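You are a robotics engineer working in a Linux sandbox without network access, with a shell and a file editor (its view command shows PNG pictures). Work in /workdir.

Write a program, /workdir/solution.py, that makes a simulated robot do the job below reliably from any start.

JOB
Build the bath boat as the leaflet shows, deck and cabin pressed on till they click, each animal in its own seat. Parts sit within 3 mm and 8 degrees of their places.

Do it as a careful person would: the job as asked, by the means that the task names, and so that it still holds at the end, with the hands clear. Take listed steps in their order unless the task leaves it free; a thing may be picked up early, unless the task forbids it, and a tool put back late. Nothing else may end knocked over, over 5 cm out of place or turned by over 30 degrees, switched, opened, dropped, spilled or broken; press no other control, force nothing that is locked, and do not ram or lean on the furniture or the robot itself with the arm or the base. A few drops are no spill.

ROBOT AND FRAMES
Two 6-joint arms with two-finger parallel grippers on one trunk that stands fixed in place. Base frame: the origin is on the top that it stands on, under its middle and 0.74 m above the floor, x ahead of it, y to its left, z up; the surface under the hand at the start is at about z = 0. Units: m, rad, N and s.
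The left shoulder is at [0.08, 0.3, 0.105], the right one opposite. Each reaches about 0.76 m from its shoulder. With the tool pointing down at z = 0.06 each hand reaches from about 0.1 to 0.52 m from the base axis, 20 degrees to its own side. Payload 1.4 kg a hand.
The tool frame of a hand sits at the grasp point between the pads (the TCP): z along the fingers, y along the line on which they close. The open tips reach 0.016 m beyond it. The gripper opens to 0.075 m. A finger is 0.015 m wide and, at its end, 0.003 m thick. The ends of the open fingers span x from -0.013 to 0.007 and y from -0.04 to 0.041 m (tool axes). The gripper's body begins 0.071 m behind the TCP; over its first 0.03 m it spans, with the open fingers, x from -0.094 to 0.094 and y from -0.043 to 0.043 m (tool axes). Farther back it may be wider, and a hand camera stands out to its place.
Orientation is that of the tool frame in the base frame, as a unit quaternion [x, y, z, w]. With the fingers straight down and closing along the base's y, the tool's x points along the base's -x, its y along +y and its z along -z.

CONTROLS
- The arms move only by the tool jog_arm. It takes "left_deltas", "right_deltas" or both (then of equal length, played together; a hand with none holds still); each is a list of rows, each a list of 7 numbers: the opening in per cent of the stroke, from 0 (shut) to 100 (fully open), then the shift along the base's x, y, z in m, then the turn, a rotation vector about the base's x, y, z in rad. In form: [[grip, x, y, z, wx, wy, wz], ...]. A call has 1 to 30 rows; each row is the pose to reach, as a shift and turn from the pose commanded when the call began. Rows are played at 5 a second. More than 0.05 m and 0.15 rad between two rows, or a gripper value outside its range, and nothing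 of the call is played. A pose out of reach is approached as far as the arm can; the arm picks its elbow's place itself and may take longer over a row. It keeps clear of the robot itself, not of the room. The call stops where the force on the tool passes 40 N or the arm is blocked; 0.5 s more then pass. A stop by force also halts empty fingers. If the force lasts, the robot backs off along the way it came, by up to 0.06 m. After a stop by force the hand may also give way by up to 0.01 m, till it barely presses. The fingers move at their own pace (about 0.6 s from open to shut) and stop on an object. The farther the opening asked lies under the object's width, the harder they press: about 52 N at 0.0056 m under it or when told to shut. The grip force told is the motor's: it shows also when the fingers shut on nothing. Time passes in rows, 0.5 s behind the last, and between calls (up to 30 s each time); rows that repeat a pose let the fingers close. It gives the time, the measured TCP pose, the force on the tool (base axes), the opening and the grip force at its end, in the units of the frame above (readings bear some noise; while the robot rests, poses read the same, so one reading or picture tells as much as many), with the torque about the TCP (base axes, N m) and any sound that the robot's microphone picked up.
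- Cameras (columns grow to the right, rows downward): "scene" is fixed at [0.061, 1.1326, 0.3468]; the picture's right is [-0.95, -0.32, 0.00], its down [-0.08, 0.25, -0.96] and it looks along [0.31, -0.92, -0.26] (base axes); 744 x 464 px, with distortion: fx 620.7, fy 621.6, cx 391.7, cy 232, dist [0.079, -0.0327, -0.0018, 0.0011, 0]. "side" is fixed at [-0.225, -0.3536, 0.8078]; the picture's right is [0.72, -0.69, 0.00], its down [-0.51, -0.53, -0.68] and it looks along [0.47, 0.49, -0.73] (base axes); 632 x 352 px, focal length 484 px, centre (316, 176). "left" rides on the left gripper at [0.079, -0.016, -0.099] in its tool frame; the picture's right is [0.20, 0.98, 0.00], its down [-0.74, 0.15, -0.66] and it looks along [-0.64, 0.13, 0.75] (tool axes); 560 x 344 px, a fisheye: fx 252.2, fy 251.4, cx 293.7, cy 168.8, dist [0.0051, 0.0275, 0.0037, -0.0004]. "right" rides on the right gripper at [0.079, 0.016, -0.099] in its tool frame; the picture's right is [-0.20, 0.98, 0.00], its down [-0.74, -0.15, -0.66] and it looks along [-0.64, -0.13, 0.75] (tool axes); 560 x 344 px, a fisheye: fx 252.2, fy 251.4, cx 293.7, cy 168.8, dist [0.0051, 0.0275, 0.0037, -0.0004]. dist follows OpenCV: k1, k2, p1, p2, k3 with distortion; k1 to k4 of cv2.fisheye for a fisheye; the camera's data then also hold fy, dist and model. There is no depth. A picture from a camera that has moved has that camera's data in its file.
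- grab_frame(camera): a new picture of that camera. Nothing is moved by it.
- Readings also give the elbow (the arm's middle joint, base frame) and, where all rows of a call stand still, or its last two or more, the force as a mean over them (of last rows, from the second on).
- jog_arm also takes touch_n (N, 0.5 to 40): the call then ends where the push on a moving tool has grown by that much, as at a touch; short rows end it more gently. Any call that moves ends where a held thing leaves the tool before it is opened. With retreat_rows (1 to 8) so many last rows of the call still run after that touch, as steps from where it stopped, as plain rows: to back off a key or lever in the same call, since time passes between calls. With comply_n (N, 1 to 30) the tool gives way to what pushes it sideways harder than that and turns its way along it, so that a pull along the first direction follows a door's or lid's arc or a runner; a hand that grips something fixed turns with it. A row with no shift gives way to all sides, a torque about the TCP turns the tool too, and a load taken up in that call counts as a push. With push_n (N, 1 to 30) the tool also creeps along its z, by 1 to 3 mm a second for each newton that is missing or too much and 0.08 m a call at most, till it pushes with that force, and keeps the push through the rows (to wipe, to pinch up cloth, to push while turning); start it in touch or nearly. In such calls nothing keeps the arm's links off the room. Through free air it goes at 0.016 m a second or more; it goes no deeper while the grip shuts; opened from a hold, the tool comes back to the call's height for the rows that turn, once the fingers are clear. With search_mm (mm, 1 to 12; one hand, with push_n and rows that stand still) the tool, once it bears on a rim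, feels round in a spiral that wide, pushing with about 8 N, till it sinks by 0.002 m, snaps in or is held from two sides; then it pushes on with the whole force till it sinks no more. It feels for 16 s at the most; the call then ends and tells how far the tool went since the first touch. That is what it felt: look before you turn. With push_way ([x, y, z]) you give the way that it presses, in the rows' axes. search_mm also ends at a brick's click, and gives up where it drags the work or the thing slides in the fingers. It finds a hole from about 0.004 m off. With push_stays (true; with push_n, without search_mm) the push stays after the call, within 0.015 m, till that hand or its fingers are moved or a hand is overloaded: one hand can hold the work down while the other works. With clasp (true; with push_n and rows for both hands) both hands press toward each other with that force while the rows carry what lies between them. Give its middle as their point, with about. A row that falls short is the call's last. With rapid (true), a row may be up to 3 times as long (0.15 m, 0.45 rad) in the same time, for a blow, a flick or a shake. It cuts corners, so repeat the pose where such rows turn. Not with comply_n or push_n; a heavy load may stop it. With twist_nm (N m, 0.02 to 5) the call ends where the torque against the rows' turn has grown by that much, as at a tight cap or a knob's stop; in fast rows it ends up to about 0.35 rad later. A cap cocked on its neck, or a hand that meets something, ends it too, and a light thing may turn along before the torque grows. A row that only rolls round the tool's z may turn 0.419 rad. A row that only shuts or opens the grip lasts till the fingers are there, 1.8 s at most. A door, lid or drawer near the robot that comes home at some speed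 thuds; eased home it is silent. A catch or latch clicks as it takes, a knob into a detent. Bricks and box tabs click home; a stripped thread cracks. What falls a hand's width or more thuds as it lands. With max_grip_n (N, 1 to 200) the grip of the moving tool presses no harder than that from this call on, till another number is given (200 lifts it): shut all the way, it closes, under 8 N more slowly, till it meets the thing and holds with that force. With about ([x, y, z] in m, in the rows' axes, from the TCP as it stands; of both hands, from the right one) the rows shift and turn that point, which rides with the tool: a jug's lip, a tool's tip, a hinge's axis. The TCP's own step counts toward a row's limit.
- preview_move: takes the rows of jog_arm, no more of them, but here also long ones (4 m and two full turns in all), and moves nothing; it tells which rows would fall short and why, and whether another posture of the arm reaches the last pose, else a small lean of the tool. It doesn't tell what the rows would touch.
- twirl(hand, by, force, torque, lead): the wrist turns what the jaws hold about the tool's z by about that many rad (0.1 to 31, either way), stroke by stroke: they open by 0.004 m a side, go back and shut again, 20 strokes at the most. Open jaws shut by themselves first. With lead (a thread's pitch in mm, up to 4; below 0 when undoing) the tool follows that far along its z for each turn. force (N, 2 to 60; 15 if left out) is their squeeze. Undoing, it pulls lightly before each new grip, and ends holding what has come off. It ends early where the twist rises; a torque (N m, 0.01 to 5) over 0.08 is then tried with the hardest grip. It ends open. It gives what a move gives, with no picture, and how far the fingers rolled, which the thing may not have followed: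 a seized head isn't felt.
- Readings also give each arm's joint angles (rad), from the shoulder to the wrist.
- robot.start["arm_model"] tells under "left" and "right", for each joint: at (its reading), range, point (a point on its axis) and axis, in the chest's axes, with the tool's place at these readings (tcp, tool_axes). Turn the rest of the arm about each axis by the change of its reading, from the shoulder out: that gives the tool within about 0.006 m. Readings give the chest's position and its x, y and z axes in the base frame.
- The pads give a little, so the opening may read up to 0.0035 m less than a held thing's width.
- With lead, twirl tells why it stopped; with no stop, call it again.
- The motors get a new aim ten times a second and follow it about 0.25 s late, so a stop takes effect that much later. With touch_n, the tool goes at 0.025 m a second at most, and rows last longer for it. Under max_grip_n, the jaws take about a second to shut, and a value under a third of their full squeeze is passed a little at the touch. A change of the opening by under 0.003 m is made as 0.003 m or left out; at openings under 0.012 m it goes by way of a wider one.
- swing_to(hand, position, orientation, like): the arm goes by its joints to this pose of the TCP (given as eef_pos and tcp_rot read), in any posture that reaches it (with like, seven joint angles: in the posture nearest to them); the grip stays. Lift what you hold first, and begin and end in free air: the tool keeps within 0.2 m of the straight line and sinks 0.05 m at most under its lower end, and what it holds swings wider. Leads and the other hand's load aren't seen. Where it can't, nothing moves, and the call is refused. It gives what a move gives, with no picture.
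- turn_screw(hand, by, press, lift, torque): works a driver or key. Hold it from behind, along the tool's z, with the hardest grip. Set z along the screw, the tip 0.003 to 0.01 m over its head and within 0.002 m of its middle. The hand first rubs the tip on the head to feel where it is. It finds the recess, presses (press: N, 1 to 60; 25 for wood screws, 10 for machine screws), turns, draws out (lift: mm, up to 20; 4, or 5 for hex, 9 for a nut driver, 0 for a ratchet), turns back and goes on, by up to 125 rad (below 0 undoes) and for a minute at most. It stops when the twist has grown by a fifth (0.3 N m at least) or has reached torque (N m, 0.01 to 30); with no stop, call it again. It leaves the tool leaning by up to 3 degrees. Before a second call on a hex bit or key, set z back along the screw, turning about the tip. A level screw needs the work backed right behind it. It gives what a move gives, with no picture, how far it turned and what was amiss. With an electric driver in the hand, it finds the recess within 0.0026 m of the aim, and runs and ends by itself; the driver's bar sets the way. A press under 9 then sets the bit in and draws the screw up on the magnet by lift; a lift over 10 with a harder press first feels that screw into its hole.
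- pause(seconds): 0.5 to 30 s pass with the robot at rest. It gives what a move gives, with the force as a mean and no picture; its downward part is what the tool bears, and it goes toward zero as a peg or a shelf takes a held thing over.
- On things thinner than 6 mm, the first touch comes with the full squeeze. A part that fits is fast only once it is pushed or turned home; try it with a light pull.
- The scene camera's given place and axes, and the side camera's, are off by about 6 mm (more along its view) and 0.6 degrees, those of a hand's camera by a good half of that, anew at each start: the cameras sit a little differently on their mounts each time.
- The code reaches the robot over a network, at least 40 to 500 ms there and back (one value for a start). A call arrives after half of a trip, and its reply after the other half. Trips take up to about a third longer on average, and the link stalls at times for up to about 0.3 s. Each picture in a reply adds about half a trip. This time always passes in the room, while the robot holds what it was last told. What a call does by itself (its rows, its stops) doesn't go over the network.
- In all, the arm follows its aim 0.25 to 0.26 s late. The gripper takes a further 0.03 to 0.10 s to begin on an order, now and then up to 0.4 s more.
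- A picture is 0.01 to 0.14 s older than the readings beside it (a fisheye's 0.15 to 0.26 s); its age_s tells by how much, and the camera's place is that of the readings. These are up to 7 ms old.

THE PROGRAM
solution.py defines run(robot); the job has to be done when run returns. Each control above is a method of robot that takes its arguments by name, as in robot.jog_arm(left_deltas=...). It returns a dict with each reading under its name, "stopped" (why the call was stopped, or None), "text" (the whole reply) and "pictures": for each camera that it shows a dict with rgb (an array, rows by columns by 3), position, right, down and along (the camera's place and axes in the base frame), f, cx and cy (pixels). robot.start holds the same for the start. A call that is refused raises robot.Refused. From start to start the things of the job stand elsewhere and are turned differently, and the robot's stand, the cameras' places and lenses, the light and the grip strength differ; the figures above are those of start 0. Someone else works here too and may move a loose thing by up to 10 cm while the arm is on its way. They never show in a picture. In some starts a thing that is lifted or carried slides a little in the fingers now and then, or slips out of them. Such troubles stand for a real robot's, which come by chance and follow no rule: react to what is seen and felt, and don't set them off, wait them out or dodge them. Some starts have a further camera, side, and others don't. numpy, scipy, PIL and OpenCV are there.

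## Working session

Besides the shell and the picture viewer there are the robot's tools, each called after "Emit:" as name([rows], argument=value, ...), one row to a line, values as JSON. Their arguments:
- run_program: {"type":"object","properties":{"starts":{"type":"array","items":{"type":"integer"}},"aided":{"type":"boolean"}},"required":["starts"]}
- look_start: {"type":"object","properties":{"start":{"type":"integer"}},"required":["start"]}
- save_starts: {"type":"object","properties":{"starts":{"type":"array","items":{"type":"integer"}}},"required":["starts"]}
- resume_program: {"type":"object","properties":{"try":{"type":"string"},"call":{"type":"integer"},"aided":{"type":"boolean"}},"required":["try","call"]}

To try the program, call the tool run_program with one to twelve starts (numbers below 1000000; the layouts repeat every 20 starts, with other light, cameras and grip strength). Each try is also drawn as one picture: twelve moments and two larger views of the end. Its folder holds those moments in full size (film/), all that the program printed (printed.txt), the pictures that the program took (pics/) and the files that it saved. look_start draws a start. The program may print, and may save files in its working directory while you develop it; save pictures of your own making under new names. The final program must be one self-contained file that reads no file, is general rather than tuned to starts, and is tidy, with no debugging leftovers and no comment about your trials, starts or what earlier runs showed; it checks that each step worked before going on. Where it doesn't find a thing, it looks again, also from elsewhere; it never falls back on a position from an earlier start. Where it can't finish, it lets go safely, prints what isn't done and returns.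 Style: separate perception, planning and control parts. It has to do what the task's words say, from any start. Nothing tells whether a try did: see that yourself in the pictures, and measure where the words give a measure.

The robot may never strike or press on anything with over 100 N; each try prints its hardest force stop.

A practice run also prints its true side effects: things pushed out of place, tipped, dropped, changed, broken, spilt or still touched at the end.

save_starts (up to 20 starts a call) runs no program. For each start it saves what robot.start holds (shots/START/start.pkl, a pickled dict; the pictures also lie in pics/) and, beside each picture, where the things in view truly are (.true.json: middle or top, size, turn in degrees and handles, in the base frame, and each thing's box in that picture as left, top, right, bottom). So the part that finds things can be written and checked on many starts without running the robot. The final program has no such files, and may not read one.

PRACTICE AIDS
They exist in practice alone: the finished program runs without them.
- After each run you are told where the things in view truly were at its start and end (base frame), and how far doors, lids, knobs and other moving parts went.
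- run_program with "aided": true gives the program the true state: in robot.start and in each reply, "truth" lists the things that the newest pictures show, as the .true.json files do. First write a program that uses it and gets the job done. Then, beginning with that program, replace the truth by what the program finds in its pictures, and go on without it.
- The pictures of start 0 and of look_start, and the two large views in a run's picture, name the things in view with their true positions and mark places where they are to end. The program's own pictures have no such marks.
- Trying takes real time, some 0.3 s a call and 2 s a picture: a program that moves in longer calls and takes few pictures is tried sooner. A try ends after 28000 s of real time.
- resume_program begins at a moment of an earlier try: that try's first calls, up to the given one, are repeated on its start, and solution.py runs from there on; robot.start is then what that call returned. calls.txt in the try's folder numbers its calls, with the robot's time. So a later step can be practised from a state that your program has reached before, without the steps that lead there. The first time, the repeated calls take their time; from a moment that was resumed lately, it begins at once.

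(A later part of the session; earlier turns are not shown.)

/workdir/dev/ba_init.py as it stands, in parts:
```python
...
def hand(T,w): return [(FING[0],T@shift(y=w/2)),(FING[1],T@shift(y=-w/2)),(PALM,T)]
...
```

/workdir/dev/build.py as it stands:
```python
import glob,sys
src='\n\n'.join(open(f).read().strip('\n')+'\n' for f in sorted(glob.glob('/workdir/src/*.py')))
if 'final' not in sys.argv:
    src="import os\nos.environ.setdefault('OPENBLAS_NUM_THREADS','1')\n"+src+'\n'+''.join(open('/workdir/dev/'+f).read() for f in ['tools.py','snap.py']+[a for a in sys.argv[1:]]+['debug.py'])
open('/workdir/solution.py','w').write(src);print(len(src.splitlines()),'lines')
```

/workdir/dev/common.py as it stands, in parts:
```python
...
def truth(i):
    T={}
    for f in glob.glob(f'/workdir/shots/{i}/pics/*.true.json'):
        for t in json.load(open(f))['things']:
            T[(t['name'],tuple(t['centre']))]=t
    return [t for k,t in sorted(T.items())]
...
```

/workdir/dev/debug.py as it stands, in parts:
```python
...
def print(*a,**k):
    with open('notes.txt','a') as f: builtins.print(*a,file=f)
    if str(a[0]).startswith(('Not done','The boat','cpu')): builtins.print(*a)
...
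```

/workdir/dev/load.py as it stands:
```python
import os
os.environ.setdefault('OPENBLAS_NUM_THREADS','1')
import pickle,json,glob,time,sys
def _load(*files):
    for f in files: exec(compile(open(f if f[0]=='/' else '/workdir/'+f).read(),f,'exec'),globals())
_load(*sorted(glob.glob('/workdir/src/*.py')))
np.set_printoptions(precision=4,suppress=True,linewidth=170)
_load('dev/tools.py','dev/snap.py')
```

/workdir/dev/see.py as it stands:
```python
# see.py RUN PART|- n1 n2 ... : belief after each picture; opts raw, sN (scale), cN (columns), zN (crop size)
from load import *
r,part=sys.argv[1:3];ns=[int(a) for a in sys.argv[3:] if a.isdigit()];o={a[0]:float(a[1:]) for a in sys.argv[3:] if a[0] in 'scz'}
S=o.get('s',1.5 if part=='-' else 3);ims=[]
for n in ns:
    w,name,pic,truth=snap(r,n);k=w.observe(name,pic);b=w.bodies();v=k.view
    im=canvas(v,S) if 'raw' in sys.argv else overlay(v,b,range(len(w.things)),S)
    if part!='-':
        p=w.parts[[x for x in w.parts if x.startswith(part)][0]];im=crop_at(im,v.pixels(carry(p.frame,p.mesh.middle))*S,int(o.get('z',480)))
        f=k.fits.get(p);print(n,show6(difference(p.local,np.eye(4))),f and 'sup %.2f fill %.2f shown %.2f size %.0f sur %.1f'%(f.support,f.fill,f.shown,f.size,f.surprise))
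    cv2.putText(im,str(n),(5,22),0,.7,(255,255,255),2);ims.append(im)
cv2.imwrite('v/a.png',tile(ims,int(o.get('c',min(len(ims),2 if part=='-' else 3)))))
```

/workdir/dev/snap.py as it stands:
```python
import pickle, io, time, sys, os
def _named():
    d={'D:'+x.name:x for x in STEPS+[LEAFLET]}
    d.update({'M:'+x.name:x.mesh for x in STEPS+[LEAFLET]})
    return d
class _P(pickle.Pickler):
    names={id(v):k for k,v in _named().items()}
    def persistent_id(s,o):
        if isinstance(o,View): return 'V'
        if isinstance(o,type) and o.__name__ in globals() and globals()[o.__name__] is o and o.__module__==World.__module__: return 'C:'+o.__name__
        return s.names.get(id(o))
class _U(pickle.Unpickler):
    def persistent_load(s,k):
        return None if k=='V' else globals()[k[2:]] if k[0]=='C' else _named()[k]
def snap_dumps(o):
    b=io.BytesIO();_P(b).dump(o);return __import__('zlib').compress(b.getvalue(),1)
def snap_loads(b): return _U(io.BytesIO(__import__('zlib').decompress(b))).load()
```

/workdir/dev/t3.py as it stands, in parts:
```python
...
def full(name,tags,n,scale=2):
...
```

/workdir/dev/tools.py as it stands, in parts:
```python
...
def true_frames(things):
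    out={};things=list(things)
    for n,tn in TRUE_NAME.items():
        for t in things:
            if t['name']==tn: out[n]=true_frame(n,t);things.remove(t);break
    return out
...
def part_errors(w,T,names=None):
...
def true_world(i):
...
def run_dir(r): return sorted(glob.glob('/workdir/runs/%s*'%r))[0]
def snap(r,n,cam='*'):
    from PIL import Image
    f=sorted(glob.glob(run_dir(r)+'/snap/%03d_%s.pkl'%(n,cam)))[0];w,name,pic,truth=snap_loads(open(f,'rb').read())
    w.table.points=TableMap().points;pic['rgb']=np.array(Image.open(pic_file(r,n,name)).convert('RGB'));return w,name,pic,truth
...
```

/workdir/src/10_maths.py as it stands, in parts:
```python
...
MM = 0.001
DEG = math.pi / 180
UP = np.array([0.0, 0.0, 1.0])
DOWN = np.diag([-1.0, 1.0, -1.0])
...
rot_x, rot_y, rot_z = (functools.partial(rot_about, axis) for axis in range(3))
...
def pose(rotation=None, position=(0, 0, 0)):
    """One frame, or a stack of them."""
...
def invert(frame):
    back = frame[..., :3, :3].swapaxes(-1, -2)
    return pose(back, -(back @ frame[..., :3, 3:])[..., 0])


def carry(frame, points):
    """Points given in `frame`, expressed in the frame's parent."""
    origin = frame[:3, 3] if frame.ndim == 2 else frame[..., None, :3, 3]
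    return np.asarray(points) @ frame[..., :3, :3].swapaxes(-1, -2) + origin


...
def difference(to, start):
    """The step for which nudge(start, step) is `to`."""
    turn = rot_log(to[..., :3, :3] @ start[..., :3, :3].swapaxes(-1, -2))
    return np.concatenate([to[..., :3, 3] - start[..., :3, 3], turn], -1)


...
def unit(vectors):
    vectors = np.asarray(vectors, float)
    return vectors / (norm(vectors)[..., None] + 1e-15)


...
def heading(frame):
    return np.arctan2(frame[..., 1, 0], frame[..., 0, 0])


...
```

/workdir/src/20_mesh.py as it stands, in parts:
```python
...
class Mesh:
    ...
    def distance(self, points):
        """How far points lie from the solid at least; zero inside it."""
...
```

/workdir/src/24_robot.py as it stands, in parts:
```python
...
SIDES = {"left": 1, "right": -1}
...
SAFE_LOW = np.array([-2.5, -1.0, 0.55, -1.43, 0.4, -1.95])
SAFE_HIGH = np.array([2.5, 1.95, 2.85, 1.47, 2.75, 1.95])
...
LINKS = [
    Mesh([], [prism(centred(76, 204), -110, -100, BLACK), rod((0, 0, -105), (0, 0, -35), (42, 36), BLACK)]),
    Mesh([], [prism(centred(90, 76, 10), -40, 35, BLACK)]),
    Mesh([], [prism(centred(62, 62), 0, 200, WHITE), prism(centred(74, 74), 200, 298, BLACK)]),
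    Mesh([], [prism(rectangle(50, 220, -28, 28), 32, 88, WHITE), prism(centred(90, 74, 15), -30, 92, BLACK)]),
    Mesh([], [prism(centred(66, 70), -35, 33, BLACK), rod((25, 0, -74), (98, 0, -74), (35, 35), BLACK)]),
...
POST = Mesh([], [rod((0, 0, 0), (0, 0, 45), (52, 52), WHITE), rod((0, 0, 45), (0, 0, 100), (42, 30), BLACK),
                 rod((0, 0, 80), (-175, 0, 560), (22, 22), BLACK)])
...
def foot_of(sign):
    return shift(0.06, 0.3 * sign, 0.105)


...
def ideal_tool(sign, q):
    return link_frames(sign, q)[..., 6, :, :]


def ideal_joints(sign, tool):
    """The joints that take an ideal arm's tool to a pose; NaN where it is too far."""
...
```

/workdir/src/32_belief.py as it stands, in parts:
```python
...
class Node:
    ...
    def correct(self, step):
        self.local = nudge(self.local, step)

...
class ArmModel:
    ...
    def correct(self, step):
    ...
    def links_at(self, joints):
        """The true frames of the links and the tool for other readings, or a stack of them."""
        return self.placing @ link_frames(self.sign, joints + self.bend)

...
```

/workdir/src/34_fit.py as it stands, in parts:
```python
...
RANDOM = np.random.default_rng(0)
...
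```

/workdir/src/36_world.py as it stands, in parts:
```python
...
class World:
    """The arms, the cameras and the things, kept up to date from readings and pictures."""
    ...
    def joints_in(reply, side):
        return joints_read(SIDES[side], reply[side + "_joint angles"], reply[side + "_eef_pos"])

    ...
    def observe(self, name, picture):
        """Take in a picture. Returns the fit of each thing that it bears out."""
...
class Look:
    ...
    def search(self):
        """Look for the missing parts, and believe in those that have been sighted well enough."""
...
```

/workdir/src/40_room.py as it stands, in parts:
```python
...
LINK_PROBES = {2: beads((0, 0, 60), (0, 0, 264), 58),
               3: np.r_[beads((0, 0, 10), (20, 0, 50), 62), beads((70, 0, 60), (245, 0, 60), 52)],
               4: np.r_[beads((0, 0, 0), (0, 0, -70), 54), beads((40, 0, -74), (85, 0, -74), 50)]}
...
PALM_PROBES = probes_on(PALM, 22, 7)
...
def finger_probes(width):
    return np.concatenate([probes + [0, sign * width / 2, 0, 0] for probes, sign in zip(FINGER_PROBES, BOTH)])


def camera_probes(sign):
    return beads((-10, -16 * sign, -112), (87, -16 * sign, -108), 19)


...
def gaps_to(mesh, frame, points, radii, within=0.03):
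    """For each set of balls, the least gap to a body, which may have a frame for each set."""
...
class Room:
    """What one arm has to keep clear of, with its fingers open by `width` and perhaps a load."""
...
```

```bash
cd /workdir/dev; python3 see.py 018_start31 mast 316 322 324 326 329 337 345 407 c4 z360 s3; python3 - <<'E'
from load import *
for n in (316,322,324,326,329,337,345,349,407):
    try: w,name,pic,truth=snap('018_start31',n)
    except Exception as e: continue
    w.observe(name,pic);T=true_frames(truth['things'] if isinstance(truth,dict) else truth);print(n,part_errors(w,T,['mast','hull','roof']),'mast' in T and round(heading(T['mast'])/DEG))
E
```

```text
316 [446.6 -275.4 -0.0 | 0.0 -0.0 115.9] sup 0.62 fill 0.87 shown 1.00 size 426 sur 0.5
322 [448.1 -274.5 -0.0 | -0.0 0.0 116.5] sup 0.61 fill 0.83 shown 0.97 size 1557 sur 4.7
324 [448.0 -274.1 -0.0 | -0.0 0.0 116.3] sup 0.60 fill 0.84 shown 0.97 size 1916 sur 4.0
326 [447.6 -274.0 -0.0 | -0.0 0.0 116.4] sup 0.49 fill 0.30 shown 0.98 size 2864 sur 1.9
329 [40.1 0.2 32.1 | -140.0 -36.5 81.1] sup 0.52 fill 0.46 shown 0.80 size 2388 sur 5.3
337 [40.1 0.1 32.1 | -140.0 -36.3 81.0] sup 0.52 fill 0.35 shown 0.71 size 2114 sur 4.3
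345 [-1.4 -0.4 11.6 | 1.0 -0.5 -0.7] sup 0.49 fill 0.70 shown 0.88 size 1827 sur 3.1
    recovered giraffe [1.8 1.8 0.1 | 0.4 0.1 -25.4]
407 [-0.4 -0.1 11.7 | 0.4 -0.2 15.7] None
316 hull(8,1;0) roof(9,1;-0) mast(9,-2;-1) 117
322 hull(8,1;-0) roof(9,1;-0) mast(10,-1;-1) 117
324 hull(8,0;-0) roof(9,1;-0) mast(10,-1;-1) 117
326 hull(8,0;-0) roof(10,1;-0) mast(9,-1;-1) 117
329 hull(8,0;-0) roof(10,1;-0) mast(9,1;-17) 134
337 hull(7,0;-0) roof(9,1;-0) mast(9,1;-16) -179
345 hull(8,0;-0) roof(8,1;-0) mast(10,1;-17) -179
    recovered giraffe [1.8 1.8 0.1 | 0.4 0.1 -25.4]
407 hull(7,0;0) roof(8,1;-0) mast(9,-0;-0) -179
```

View /workdir/dev/v/a.png

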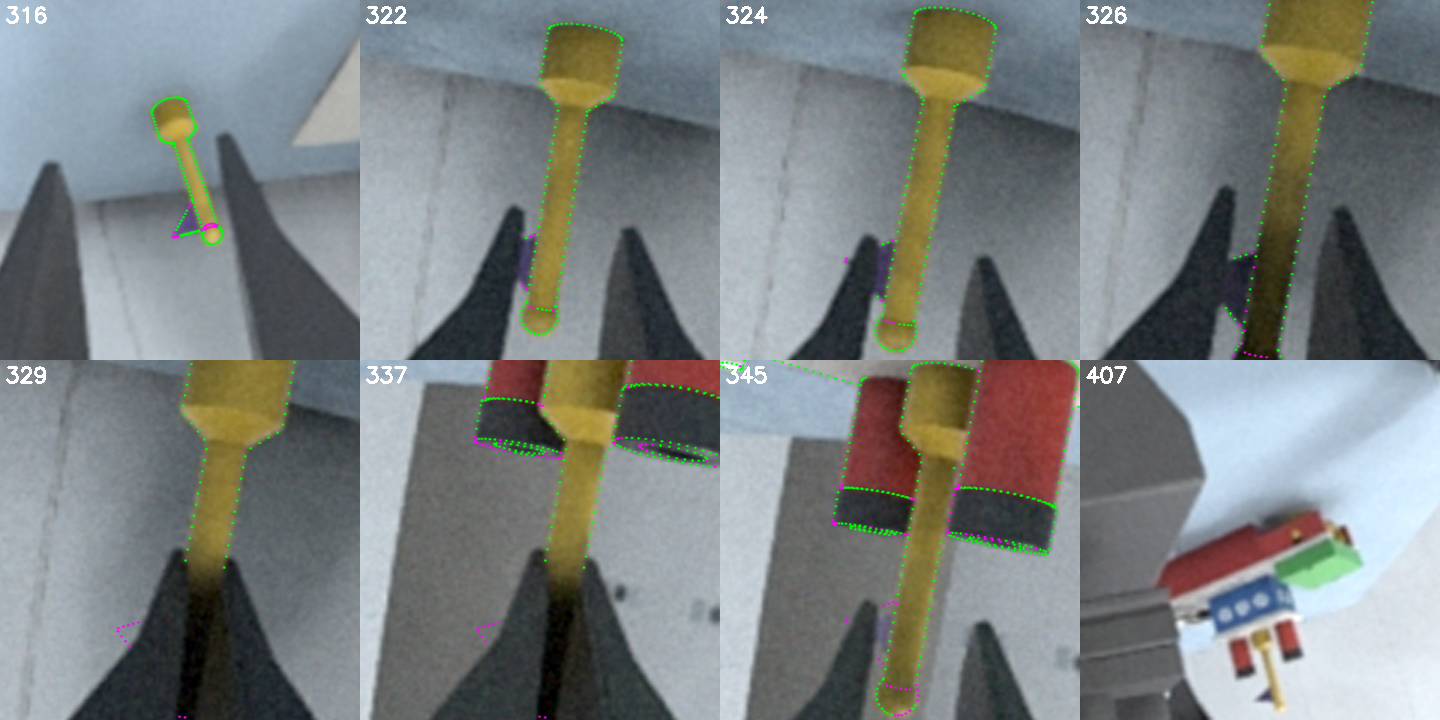

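```bash
cd /workdir/dev; cat > x_prev.py <<'E'

def run(robot):
    out=[]
    for it in range(700):
        side=('left','right')[it%2];sign=SIDES[side];q0=World.joints_in(robot.start,side);T0=ideal_tool(sign,q0)
        while True:
            if it%4<2: a=RANDOM.uniform(0,6.3);p=np.array([0,0,0])+RANDOM.uniform(.05,.22)*rot_z(a)[:,0]
            else: a=RANDOM.uniform(0,6.3);p=foot_of(sign)[:3,3]*[1,1,0]+RANDOM.uniform(.06,.17)*rot_z(a)[:,0]
            p[2]=RANDOM.uniform(.01,.06) if RANDOM.random()<.6 else RANDOM.uniform(.06,.2)
            R=rot_z(RANDOM.uniform(0,6.3))@rot_y(RANDOM.normal()*.4)@DOWN
            q=ideal_joints(sign,pose(R,p))
            if np.all((q>SAFE_LOW)&(q<SAFE_HIGH)): break
        # come in from farther out and higher up
        away=unit((p-(0 if it%4<2 else foot_of(sign)[:3,3]))*[1,1,0])
        line=np.array([pose(R,p+d*unit(away+.3*UP)) for d in np.linspace(.12,0,21)]);ql=ideal_joints(sign,line)
        if not np.all((ql>SAFE_LOW)&(ql<SAFE_HIGH)): continue
        qs=np.r_[np.linspace(q0,ql[0],10)[1:-1],ql]
        d=np.c_[np.full(len(qs),40.),difference(ideal_tool(sign,qs),T0)]
        try: r=robot.preview_move(**{side+'_deltas':d.tolist()})['text']
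        except robot.Refused as e: r='REFUSED '+str(e)
        out.append((side,qs,r))
    pickle.dump(out,open('prev.pkl','wb'));print('Not done',len(out))
E
python3 build.py x_prev.py
```

```text
3197 lines
```

Emit:
run_program(starts=[0], aided=true)

```text
start 0: the program ran to its end; ended at 74 s after 442 calls; force stops 0; side effects: none; picture: runs/019_start0/film.png
truly, at the start (base frame, m): boat hull middle [0.333, 0.373, 0.02], turned 91.0 degrees; ballast weight middle [0.497, 0.14, 0.008], turned 137.0 degrees; paddle wheel middle [0.303, 0.645, 0.022], turned -134.0 degrees; wheel hood middle [0.299, -0.211, 0.008], turned 70.0 degrees; cabin roof middle [0.13, 0.501, 0.012], turned -113.0 degrees; boat funnel middle [0.415, 0.322, 0.017], turned -146.0 degrees; boat funnel middle [0.244, 0.216, 0.017], turned 137.0 degrees; flag mast middle [0.14, 0.248, 0.034], turned 21.0 degrees; toy lifebuoy middle [0.445, 0.228, 0.005], turned 14.0 degrees; toy lion middle [0.367, 0.022, 0.026], turned 24.0 degrees; toy giraffe middle [0.371, 0.17, 0.035], turned -10.0 degrees; toy fox middle [0.434, -0.014, 0.027], turned 153.0 degrees; boat deck middle [0.476, 0.501, 0.013], turned -92.0 degrees; boat cabin middle [0.462, -0.08, 0.017], turned 89.0 degrees; boat leaflet middle [0.66, 0.348, 0.133], turned -90.0 degrees
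truly, at the end (base frame, m): boat hull middle [0.333, 0.373, 0.02], turned 91.0 degrees; ballast weight middle [0.497, 0.14, 0.008], turned 137.0 degrees; paddle wheel middle [0.303, 0.645, 0.022], turned -134.0 degrees; wheel hood middle [0.299, -0.211, 0.008], turned 70.0 degrees; cabin roof middle [0.13, 0.501, 0.012], turned -113.0 degrees; boat funnel middle [0.415, 0.322, 0.017], turned -146.0 degrees; boat funnel middle [0.244, 0.216, 0.017], turned 137.0 degrees; flag mast middle [0.14, 0.248, 0.034], turned 21.0 degrees; toy lifebuoy middle [0.445, 0.228, 0.005], turned 14.0 degrees; toy lion middle [0.367, 0.022, 0.026], turned 24.0 degrees; toy giraffe middle [0.371, 0.17, 0.035], turned -10.0 degrees; toy fox middle [0.434, -0.014, 0.027], turned 153.0 degrees; boat deck middle [0.476, 0.501, 0.013], turned -92.0 degrees; boat cabin middle [0.462, -0.08, 0.017], turned 89.0 degrees; boat leaflet middle [0.66, 0.348, 0.133], turned -90.0 degrees
Not done 442
cpu 3.06797903 calls 442
```

```bash
cd /workdir/dev; python3 - <<'E'
from load import *
import re,collections
D=pickle.load(open(run_dir('019_')+'/prev.pkl','rb'))
c=collections.Counter(re.sub(r'[\d.]+','N',r)[:260] for s,q,r in D)
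for k,n in c.most_common(14): print(n,repr(k))
print([r for s,q,r in D if 'body' in r][:2])
E
```

```text
140 'every row is in reach'
9 "left hand would fall short: row N, N, N, N, N, N, N, N (row N: the arm would meet the robot's body; short by N m and N rad; no clear posture reaches the last pose from here)"
8 "left hand would fall short: row N, N, N, N (row N: the arm would meet the robot's body; short by N m and N rad; no clear posture reaches the last pose from here)"
8 "left hand would fall short: row N, N, N, N, N, N, N, N, N, N, N, N, N, N, N, N, N, N, N, N, N, N (row N: the arm would meet the robot's body; short by N m and N rad; no clear posture reaches the last pose from here)"
8 "right hand would fall short: row N, N, N, N, N, N, N, N, N, N, N, N, N, N, N, N, N, N, N, N, N, N, N (row N: the arm would meet the robot's body; short by N m and N rad; no clear posture reaches the last pose from here)"
6 "right hand would fall short: row N, N, N, N, N, N, N, N, N, N, N, N, N (row N: the arm would meet the robot's body; short by N m and N rad; no clear posture reaches the last pose from here)"
6 "left hand would fall short: row N, N, N, N, N, N, N, N, N (row N: the arm would meet the robot's body; short by N m and N rad; no clear posture reaches the last pose from here)"
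5 "right hand would fall short: row N, N, N, N, N (row N: the arm would meet the robot's body; short by N m and N rad; no clear posture reaches the last pose from here)"
5 "right hand would fall short: row N, N, N, N, N, N, N, N, N, N, N, N (row N: the arm would meet the robot's body; short by N m and N rad; no clear posture reaches the last pose from here)"
5 "left hand would fall short: row N, N, N, N, N, N, N, N, N, N (row N: the arm would meet the robot's body; short by N m and N rad; no clear posture reaches the last pose from here)"
5 "left hand would fall short: row N, N, N, N, N, N, N, N, N, N, N, N (row N: the arm would meet the robot's body; short by N m and N rad; no clear posture reaches the last pose from here)"
5 "right hand would fall short: row N, N, N, N, N, N, N, N, N, N, N, N, N, N, N, N, N, N, N, N, N, N, N, N (row N: the arm would meet the robot's body; short by N m and N rad; no clear posture reaches the last pose from here)"
5 "right hand would fall short: row N, N, N, N, N, N, N, N, N, N, N, N, N, N, N, N, N, N, N, N, N, N (row N: the arm would meet the robot's body; short by N m and N rad; no clear posture reaches the last pose from here)"
5 "left hand would fall short: row N, N, N, N, N, N, N, N, N, N, N, N, N, N, N, N, N, N, N, N, N, N, N (row N: the arm would meet the robot's body; short by N m and N rad; no clear posture reaches the last pose from here)"
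["right hand would fall short: row 29 (row 29: the arm would meet the robot's body; short by 0.007 m and 0.0 rad; no clear posture reaches the last pose from here; it does with the tool turned by [0.244, -0.052, -0.052] rad about the base axes)", "left hand would fall short: row 27, 28, 29 (row 27: the arm would meet the robot's body; short by 0.004 m and 0.0 rad; no clear posture reaches the last pose from here)"]
```

```bash
cd /workdir/dev; cat > t36.py <<'E'
from load import *
import re,collections
D=pickle.load(open(run_dir('019_')+'/prev.pkl','rb'))
w=true_world(0)
for t in w.things: t.found=False
w.table.wall=None
for a in w.arms.values(): a.errors[:]=0;a.correct(0)
OK=[];BAD=[];print(collections.Counter(m for s,q,r in D for m in re.findall(r'\(row \d+: ([^;]*)',r)))
for s,qs,r in D:
    m=re.search(r'short: row (\d+).*?: ([^;]*)',r);k=int(m[1])-1 if m else len(qs)
    if k>8: OK+= [(s,q) for q in qs[max(8,k-2):k]]
    if m and k>8: BAD.append((s,qs[k],m[2]))
def gaps(s,q):
    arm=w.arms[s];room=Room(w,arm,.03);links=arm.links_at(q[None]);hand=carry(links[:,6],room.hand[:,:3]);sets={'hand':(hand,room.hand[:,3])};o={}
    for j,pr in LINK_PROBES.items(): sets['L%d'%j]=(carry(links[:,j],pr[:,:3]),pr[:,3])
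    for sn,(pts,rad) in sets.items():
        o[sn+'-post']=gaps_to(POST,np.eye(4),pts,rad,.15)[0]
    front=room.hand[:,2]>-0.13
    for j in range(4): o['self%d'%j]=gaps_to(LINKS[j],links[:,j],hand[:,front],room.hand[front,3],.15)[0]
    return o
if __name__=='__main__':
  for nm,S in (('ok',OK),('bad',BAD)):
    G=[gaps(*x[:2]) for x in S];by=collections.defaultdict(list)
    for g in G: k=min(g,key=g.get);by[k].append(g[k]*1000)
    for k,v in by.items(): print(nm,k,len(v),np.percentile(v,[0,10,30,50,70,90,100]).round())
  import matplotlib;matplotlib.use('Agg')
E
python3 t36.py 2>&1 | grep -v -i "matplotlib\|Traceback\|File"
```

```text
Counter({"the arm would meet the robot's body": 286, 'joint 6 at its end (1 is at the shoulder)': 10, 'the arm would meet the other arm': 6})
ok self1 407 [-16.  -5.   2.   8.  18.  32.  72.]
ok hand-post 121 [-7. -2.  5. 13. 28. 57. 79.]
ok self2 88 [-11.  -5.   0.   5.  13.  29.  66.]
ok self3 12 [72. 72. 76. 84. 86. 92. 93.]
ok self0 12 [ 0.  3. 32. 39. 42. 50. 55.]
ok L4-post 10 [-37. -37. -33. -12.   0.   7.  51.]
ok L3-post 2 [-9. -9. -8. -8. -7. -7. -7.]
bad self2 29 [-16.  -9.  -6.  -2.   5.  18.  26.]
bad hand-post 23 [-11.  -8.  -7.  -5.  -2.   4.  28.]
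bad self1 126 [-19.  -9.  -7.  -1.   3.  17.  33.]
bad self0 3 [20. 22. 25. 29. 31. 34. 35.]
bad L4-post 6 [-43. -43. -31. -15.  -7.  -1.   0.]
bad L3-post 1 [-9. -9. -9. -9. -9. -9. -9.]
    ^^^^^^^^^^^^^^^^^
```

```bash
cd /workdir/dev; cat > t37.py <<'E'
from t36 import *
def parts(s,q):
    arm=w.arms[s];links=arm.links_at(q[None]);o={}
    for nm,pr in (('fin',finger_probes(.03)),('palm',PALM_PROBES[PALM_PROBES[:,2]>-.09]),('rod',PALM_PROBES[PALM_PROBES[:,2]<=-.09]),('cam',camera_probes(arm.sign))):
        P=carry(links[:,6],pr[:,:3])
        for bn,(m,f) in {'post':(POST,np.eye(4)),**{'L%d'%j:(LINKS[j],links[0,j]) for j in range(3)}}.items():
            d=m.distance(carry(invert(f),P[0]))-pr[:,3];k=d.argmin();o[nm+'-'+bn]=(d[k],pr[k,:3],carry(invert(f),P[0,k]))
    return o
if __name__=='__main__':
  for s,q,why in BAD:
    g=gaps(s,q)
    if min(g.values())>.003 and 'body' in why:
        o=parts(s,q);ks=sorted(o,key=lambda k:o[k][0])[:2]
        print(s[0],q.round(2),'z%.0f'%(ideal_tool(SIDES[s],q)[2,3]/MM),' | '.join('%s %.0f %s %s'%(k,o[k][0]/MM,(o[k][1]/MM).round(),(o[k][2]/MM).round()) for k in ks))
E
python3 t37.py 2>&1 | tail -70
```

```text
Counter({"the arm would meet the robot's body": 286, 'joint 6 at its end (1 is at the shoulder)': 10, 'the arm would meet the other arm': 6})
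r [-0.91 -0.32  2.45  1.09  1.69 -0.98] z45 palm-L1 19 [  4.  64. -54.] [ 82. -18.  -6.] | palm-L2 24 [  4.  64. -74.] [ 64. -15.  -7.]
l [ 1.12 -0.4   2.54  1.1   1.84  1.92] z22 palm-L1 5 [-94.  64. -84.] [65. 46. 24.] | palm-L2 14 [-84.  64. -75.] [49. 39. -7.]
r [-1.02 -0.11  2.36  1.14  1.75 -0.61] z43 cam-L2 26 [  87.   16. -108.] [ 64. -71.  60.] | cam-L1 26 [  71.   16. -109.] [ 89. -62.  63.]
r [ 1.44 -0.45  2.44  1.14  1.5  -1.23] z56 palm-L1 18 [  4.  64. -84.] [ 80. -18.  35.] | palm-L2 25 [  4.  64. -54.] [ 57. -16. -22.]
r [-0.81 -0.54  2.54  1.14  1.43 -1.5 ] z40 palm-L1 4 [  4.  64. -84.] [ 66. -31.  17.] | palm-L2 13 [  4.  64. -84.] [ 49. -31.  -9.]
l [-1.62 -0.04  2.34  1.12  1.44  0.45] z35 fin-L0 20 [ 6. 18. 16.] [ 25. 114. -83.] | cam-L1 36 [  87.  -16. -108.] [ 92. -78.  59.]
l [-1.85 -0.36  2.35  1.26  1.53  0.36] z73 cam-L2 17 [  87.  -16. -108.] [ 53. -63.  71.] | palm-L1 26 [  4.  64. -54.] [88. 39. 22.]
l [-1.27 -0.45  2.34  1.05  1.56 -0.07] z78 cam-L2 6 [  87.  -16. -108.] [58. -7. 41.] | cam-L1 7 [  87.  -16. -108.] [54. -7. 62.]
l [-1.81 -0.2   2.36  1.11  1.47  0.63] z47 fin-L0 35 [ 6. 18. 16.] [  5. 124. -73.] | palm-L1 41 [  4.  64. -54.] [103.  12.  -4.]
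r [-0.64  0.03  2.37  1.26  2.07 -0.69] z65 palm-L1 18 [  4.  64. -54.] [ 80. -37.   4.] | palm-L2 21 [  4.  64. -54.] [ 60. -37.   6.]
r [ 0.4  -0.54  2.29  1.43  1.6  -0.82] z110 fin-L1 15 [  6.  33. -36.] [ 72. -18.  40.] | palm-L1 16 [  4.  64. -54.] [51.  5. 59.]
l [-1.09 -0.14  2.27  1.28  1.73 -0.53] z71 cam-L2 22 [  87.  -16. -108.] [67. 61. 87.] | palm-L1 40 [  4. -64. -54.] [103. -13.  19.]
l [ 0.99 -0.04  2.34  1.35  1.23  0.54] z74 palm-L1 13 [  4.  64. -54.] [76. -9. 15.] | palm-L2 17 [  4.  64. -54.] [56. -9. 13.]
l [ 0.94 -0.21  2.34  1.27  1.46  0.38] z66 cam-L2 23 [  87.  -16. -108.] [ 59. -69.  78.] | palm-L1 28 [  4.  64. -54.] [90. 29. 14.]
r [-1.26 -0.51  2.43  1.24  1.35 -1.65] z61 palm-L1 11 [-61.  64. -54.] [74. 37. 23.] | palm-L2 20 [-61.  64. -54.] [58. 37. -6.]
r [ 1.02 -0.44  2.62  0.97  1.82 -1.55] z28 palm-L1 15 [-25.  64. -75.] [ 78. -39. -10.] | palm-L2 31 [-23.  55. -84.] [ 60. -39. -29.]
l [ 0.8  -0.23  2.36  1.24  1.27  0.89] z71 palm-L1 17 [  4.  64. -54.] [ 79. -31.  18.] | palm-L2 22 [  4.  64. -54.] [ 62. -31.   4.]
l [-1.94 -0.46  2.5   1.04  1.48 -0.93] z41 palm-L1 16 [  4. -64. -84.] [79. -7. 19.] | cam-L1 19 [  55.  -16. -109.] [86. 65. 39.]
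l [1.42 0.16 1.9  1.1  1.55 0.6 ] z63 palm-post 7 [  4. -64. -54.] [ 23.  -8. 117.] | fin-post 12 [  6. -18.  16.] [54. 27. 47.]
l [-0.15 -0.56  2.27  1.44  1.56  0.87] z114 fin-L1 15 [  6.  33. -36.] [ 71. -18.  45.] | palm-L2 19 [  4.  64. -54.] [58.  3. 38.]
r [-1.6  -0.46  2.48  1.09  1.22 -1.49] z43 palm-L1 24 [  4.  64. -84.] [ 86. -12.  16.] | palm-L2 29 [  4.  64. -84.] [ 66. -12. -16.]
l [ 1.45 -0.19  2.28  1.21  1.46  0.61] z66 palm-post 28 [-94. -64. -54.] [ 55.  37. 101.] | palm-L1 46 [  4.  64. -54.] [109.  13.  15.]
r [-1.07 -0.41  2.67  0.79  2.39  1.44] z18 palm-L1 24 [  4. -64. -84.] [ 87. -33. -33.] | palm-L0 40 [  4. -64. -54.] [  -6. -104.  -53.]
r [-1.47 -0.47  2.41  1.16  1.64  1.02] z66 palm-L1 17 [  4. -64. -54.] [79. -1. 14.] | palm-L2 23 [  4. -64. -54.] [ 59.  -1. -14.]
r [ 0.65  0.06  2.33  1.09  1.61 -0.12] z19 cam-L2 5 [  87.   16. -108.] [56. -2. 49.] | cam-L1 6 [  87.   16. -108.] [79. -2. 45.]
l [1.51 0.31 1.72 1.1  1.65 1.44] z58 fin-post 5 [ 6. 18. 16.] [ 48. -26.  42.] | cam-post 14 [  71.  -16. -109.] [-29. -55. 160.]
l [ 1.3   0.04  2.22  1.28  1.64 -0.16] z56 cam-L2 9 [  87.  -16. -108.] [62. 10. 87.] | cam-L1 36 [  87.  -16. -108.] [85. 10. 85.]
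l [-1.17 -0.46  2.38  1.21  1.55 -1.15] z73 palm-L1 15 [  4. -64. -54.] [78. 16. 21.] | palm-L2 22 [  4. -64. -54.] [61. 16. -6.]
r [ 0.85 -0.49  2.6   0.98  1.31 -1.39] z18 palm-L1 11 [  4.  64. -84.] [ 74. -14.  -7.] | palm-L2 27 [  4.  64. -84.] [ 44. -14. -31.]
r [-1.04 -0.42  2.48  1.13  1.53  0.66] z46 palm-L1 7 [  4. -64. -54.] [ 69. -16.  -5.] | palm-L2 17 [  4. -64. -84.] [ 56. -17.   2.]
r [-1.75 -0.3   2.55  0.95  1.73 -1.22] z19 palm-L1 21 [  4.  64. -54.] [ 83. -41. -32.] | palm-L2 27 [  4.  64. -84.] [ 61. -36. -21.]
l [-1.08 -0.04  2.42  1.09  1.44  0.36] z21 cam-L1 15 [  87.  -16. -108.] [ 71. -68.  48.] | cam-L2 20 [  87.  -16. -108.] [ 53. -68.  46.]
l [-1.79  0.14  2.35  1.36  0.96  0.58] z82 palm-L1 16 [  4.  64. -54.] [ 78. -42.  13.] | palm-L2 19 [  4.  64. -54.] [ 55. -42.  22.]
r [ 1.25 -0.42  2.29  1.43  1.5   0.42] z102 palm-L1 11 [  4. -64. -54.] [ 65. -30.  51.] | fin-L1 15 [  6. -31. -31.] [74.  2. 28.]
r [ 1.16 -0.42  2.54  1.02  1.55 -1.32] z29 palm-L1 18 [  4.  64. -84.] [ 80. -29.   8.] | palm-L2 23 [  4.  64. -84.] [ 58. -29. -17.]
l [ 0.87 -0.38  2.47  1.08  1.52  1.  ] z43 palm-L1 17 [  4.  64. -54.] [ 79. -11.  -8.] | palm-L2 22 [  4.  64. -74.] [ 60. -10. -11.]
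r [ 1.38 -0.37  2.57  0.9   2.01 -1.65] z49 palm-L1 33 [-94.  64. -84.] [ 96.   5. -20.] | palm-L2 43 [-35.  64. -76.] [ 74. -51. -31.]
r [-0.74 -0.88  2.8   0.74  2.17  0.83] z28 palm-L1 9 [  4. -64. -84.] [ 60. -53. -19.] | cam-L1 15 [  87.   16. -108.] [ 84.  55. -58.]
l [-1.55 -0.82  2.33  1.42  1.76  0.72] z115 fin-L1 4 [  6.  24. -26.] [60. 12. 33.] | palm-L2 13 [  4.  64. -54.] [50. 37. 35.]
r [-0.32 -0.5   2.34  1.04  1.54 -0.13] z85 cam-L2 6 [  87.   16. -108.] [57.  1. 40.] | cam-L1 8 [  87.   16. -108.] [51.  1. 62.]
r [-1.68 -0.    2.31  1.21  1.78 -0.49] z47 cam-L2 17 [  87.   16. -108.] [ 62. -59.  76.] | cam-L1 30 [  87.   16. -108.] [ 82. -59.  76.]
r [-1.2  -0.    2.35  1.22  1.96 -0.72] z57 palm-L1 28 [  4.  64. -54.] [ 91. -28.  -0.] | palm-L2 29 [  4.  64. -54.] [ 71. -28.  -1.]
l [-2.02  0.22  2.35  1.15  1.79 -0.33] z17 cam-L2 4 [  87.  -16. -108.] [52. 40. 63.] | cam-L1 13 [  87.  -16. -108.] [85. 40. 51.]
l [-1.7  -0.46  2.49  1.07  1.47 -1.23] z42 palm-L1 17 [  4. -64. -84.] [79. 16. 20.] | palm-L2 23 [  4. -64. -84.] [62. 16. -8.]
r [ 1.19 -0.54  2.5   1.16  1.48 -1.37] z51 palm-L1 3 [  4.  64. -84.] [ 65. -27.  29.] | palm-L2 12 [  4.  64. -74.] [ 49. -26.  -7.]
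r [ 1.2  -0.55  2.57  1.1   1.91 -1.64] z62 palm-L1 3 [-94.  64. -84.] [66. 15.  4.] | palm-L2 16 [-94.  64. -84.] [ 41.  15. -20.]
l [ 0.91 -0.01  2.39  1.09  1.28  0.7 ] z31 fin-L0 29 [ 6. 18. 16.] [   9. -127.  -85.] | palm-L1 34 [  4.  64. -54.] [ 97. -15. -23.]
r [ 0.83 -0.13  2.4   1.14  1.23  0.86] z50 palm-L1 23 [  4. -64. -54.] [85. 32. -4.] | palm-L2 26 [  4. -64. -54.] [ 64.  32. -12.]
r [-1.47 -0.33  2.56  0.98  2.14 -1.46] z63 palm-L1 30 [-61.  64. -54.] [ 92. -40. -30.] | palm-L2 35 [-35.  64. -76.] [ 68. -50. -20.]
l [ 1.27 -0.04  2.41  1.07  1.77 -0.57] z24 cam-L1 16 [  87.  -16. -108.] [74. 68. 51.] | cam-L2 21 [  87.  -16. -108.] [56. 68. 48.]
l [ 0.55 -0.17  2.49  1.08  1.22  0.92] z40 palm-L1 11 [  4.  64. -54.] [ 73. -39. -15.] | palm-L2 19 [  4.  64. -74.] [ 57. -32.  -6.]
l [ 1.09 -0.5   2.55  1.09  1.54 -1.29] z36 palm-L1 3 [  4. -64. -84.] [66. 26. 15.] | palm-L2 12 [  4. -64. -84.] [47. 26. -9.]
r [ 1.18 -0.48  2.53  1.03  1.39 -1.25] z34 palm-L1 14 [  4.  64. -84.] [ 76. -10.  11.] | palm-L2 21 [  4.  64. -84.] [ 55. -10. -17.]
r [ 1.42 -0.34  2.43  1.06  1.58 -0.8 ] z44 cam-L1 23 [  71.   16. -109.] [ 81. -72.  49.] | fin-L0 29 [ 6. 18. 16.] [ 44. 118. -76.]
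r [-1.46 -0.17  2.38  1.22  1.85 -0.75] z60 palm-L1 18 [  4.  64. -54.] [ 80. -17.   7.] | palm-L2 21 [  4.  64. -54.] [ 60. -17.  -4.]
```

```bash
cd /workdir; wc -l src/*; wc -c src/*; ls dev | head -100; ls runs | tail -30
```

```text
    14 src/00_header.py
   116 src/10_maths.py
   261 src/20_mesh.py
   115 src/22_shapes.py
   109 src/24_robot.py
    39 src/26_job.py
    28 src/28_palette.py
   199 src/30_view.py
   159 src/32_belief.py
   191 src/34_fit.py
   150 src/35_detect.py
   416 src/36_world.py
   160 src/40_room.py
   108 src/42_grasps.py
   291 src/44_hops.py
    89 src/46_scout.py
   159 src/50_driver.py
   253 src/52_skills.py
   165 src/60_job.py
  3022 total
   310 src/00_header.py
  3642 src/10_maths.py
 12658 src/20_mesh.py
  5338 src/22_shapes.py
  5535 src/24_robot.py
  1657 src/26_job.py
  1936 src/28_palette.py
 10696 src/30_view.py
  7321 src/32_belief.py
 10112 src/34_fit.py
  7552 src/35_detect.py
 19843 src/36_world.py
  8250 src/40_room.py
  5989 src/42_grasps.py
 15145 src/44_hops.py
  4942 src/46_scout.py
  8373 src/50_driver.py
 12526 src/52_skills.py
  7273 src/60_job.py
149098 total
a.out
armdata.pkl
armfit.py
armfit2.py
b.out
ba.py
ba_init.py
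build.py
collect.py
common.py
crops.py
debug.py
det0.pkl
det10.pkl
e1.py
ed.py
fake.py
finger.pkl
fitfinger.py
fr.py
icmd.py
kin0.py
lag.pkl
lay.py
load.py
log.py
paint.pkl
pal0.py
par.pkl
see.py
shapes.py
snap.py
t1.py
t10.py
t11.py
t11b.out
t12.py
t13.py
t14.py
t15.py
t15b.out
t16.py
t17.py
t2.py
t20.py
t21.py
t22.py
t22a.out
t22b.out
t23.py
t24.py
t25.py
t26.py
t27.py
t28.py
t29.py
t3.py
t30.py
t31.py
t32.py
t33.py
t34.py
t35.py
t36.py
t37.py
t4.py
t5.py
t6.py
t7.py
t8.out
t8.py
t9.py
tools.py
txt.py
v
views.pkl
views2.pkl
x1.py
x_prev.py
002_start0
003_start13
004_start13
005_start13
005_start19
006_start8
007_start0
007_start15
008_start0
009_start0
010_start18
011_start18
012_start18
013_start18
013_start9
014_start18
015_start20
015_start22
015_start23
015_start24
016_start11
017_start1
018_start21
018_start25
018_start26
018_start27
018_start29
018_start31
019_start0
```

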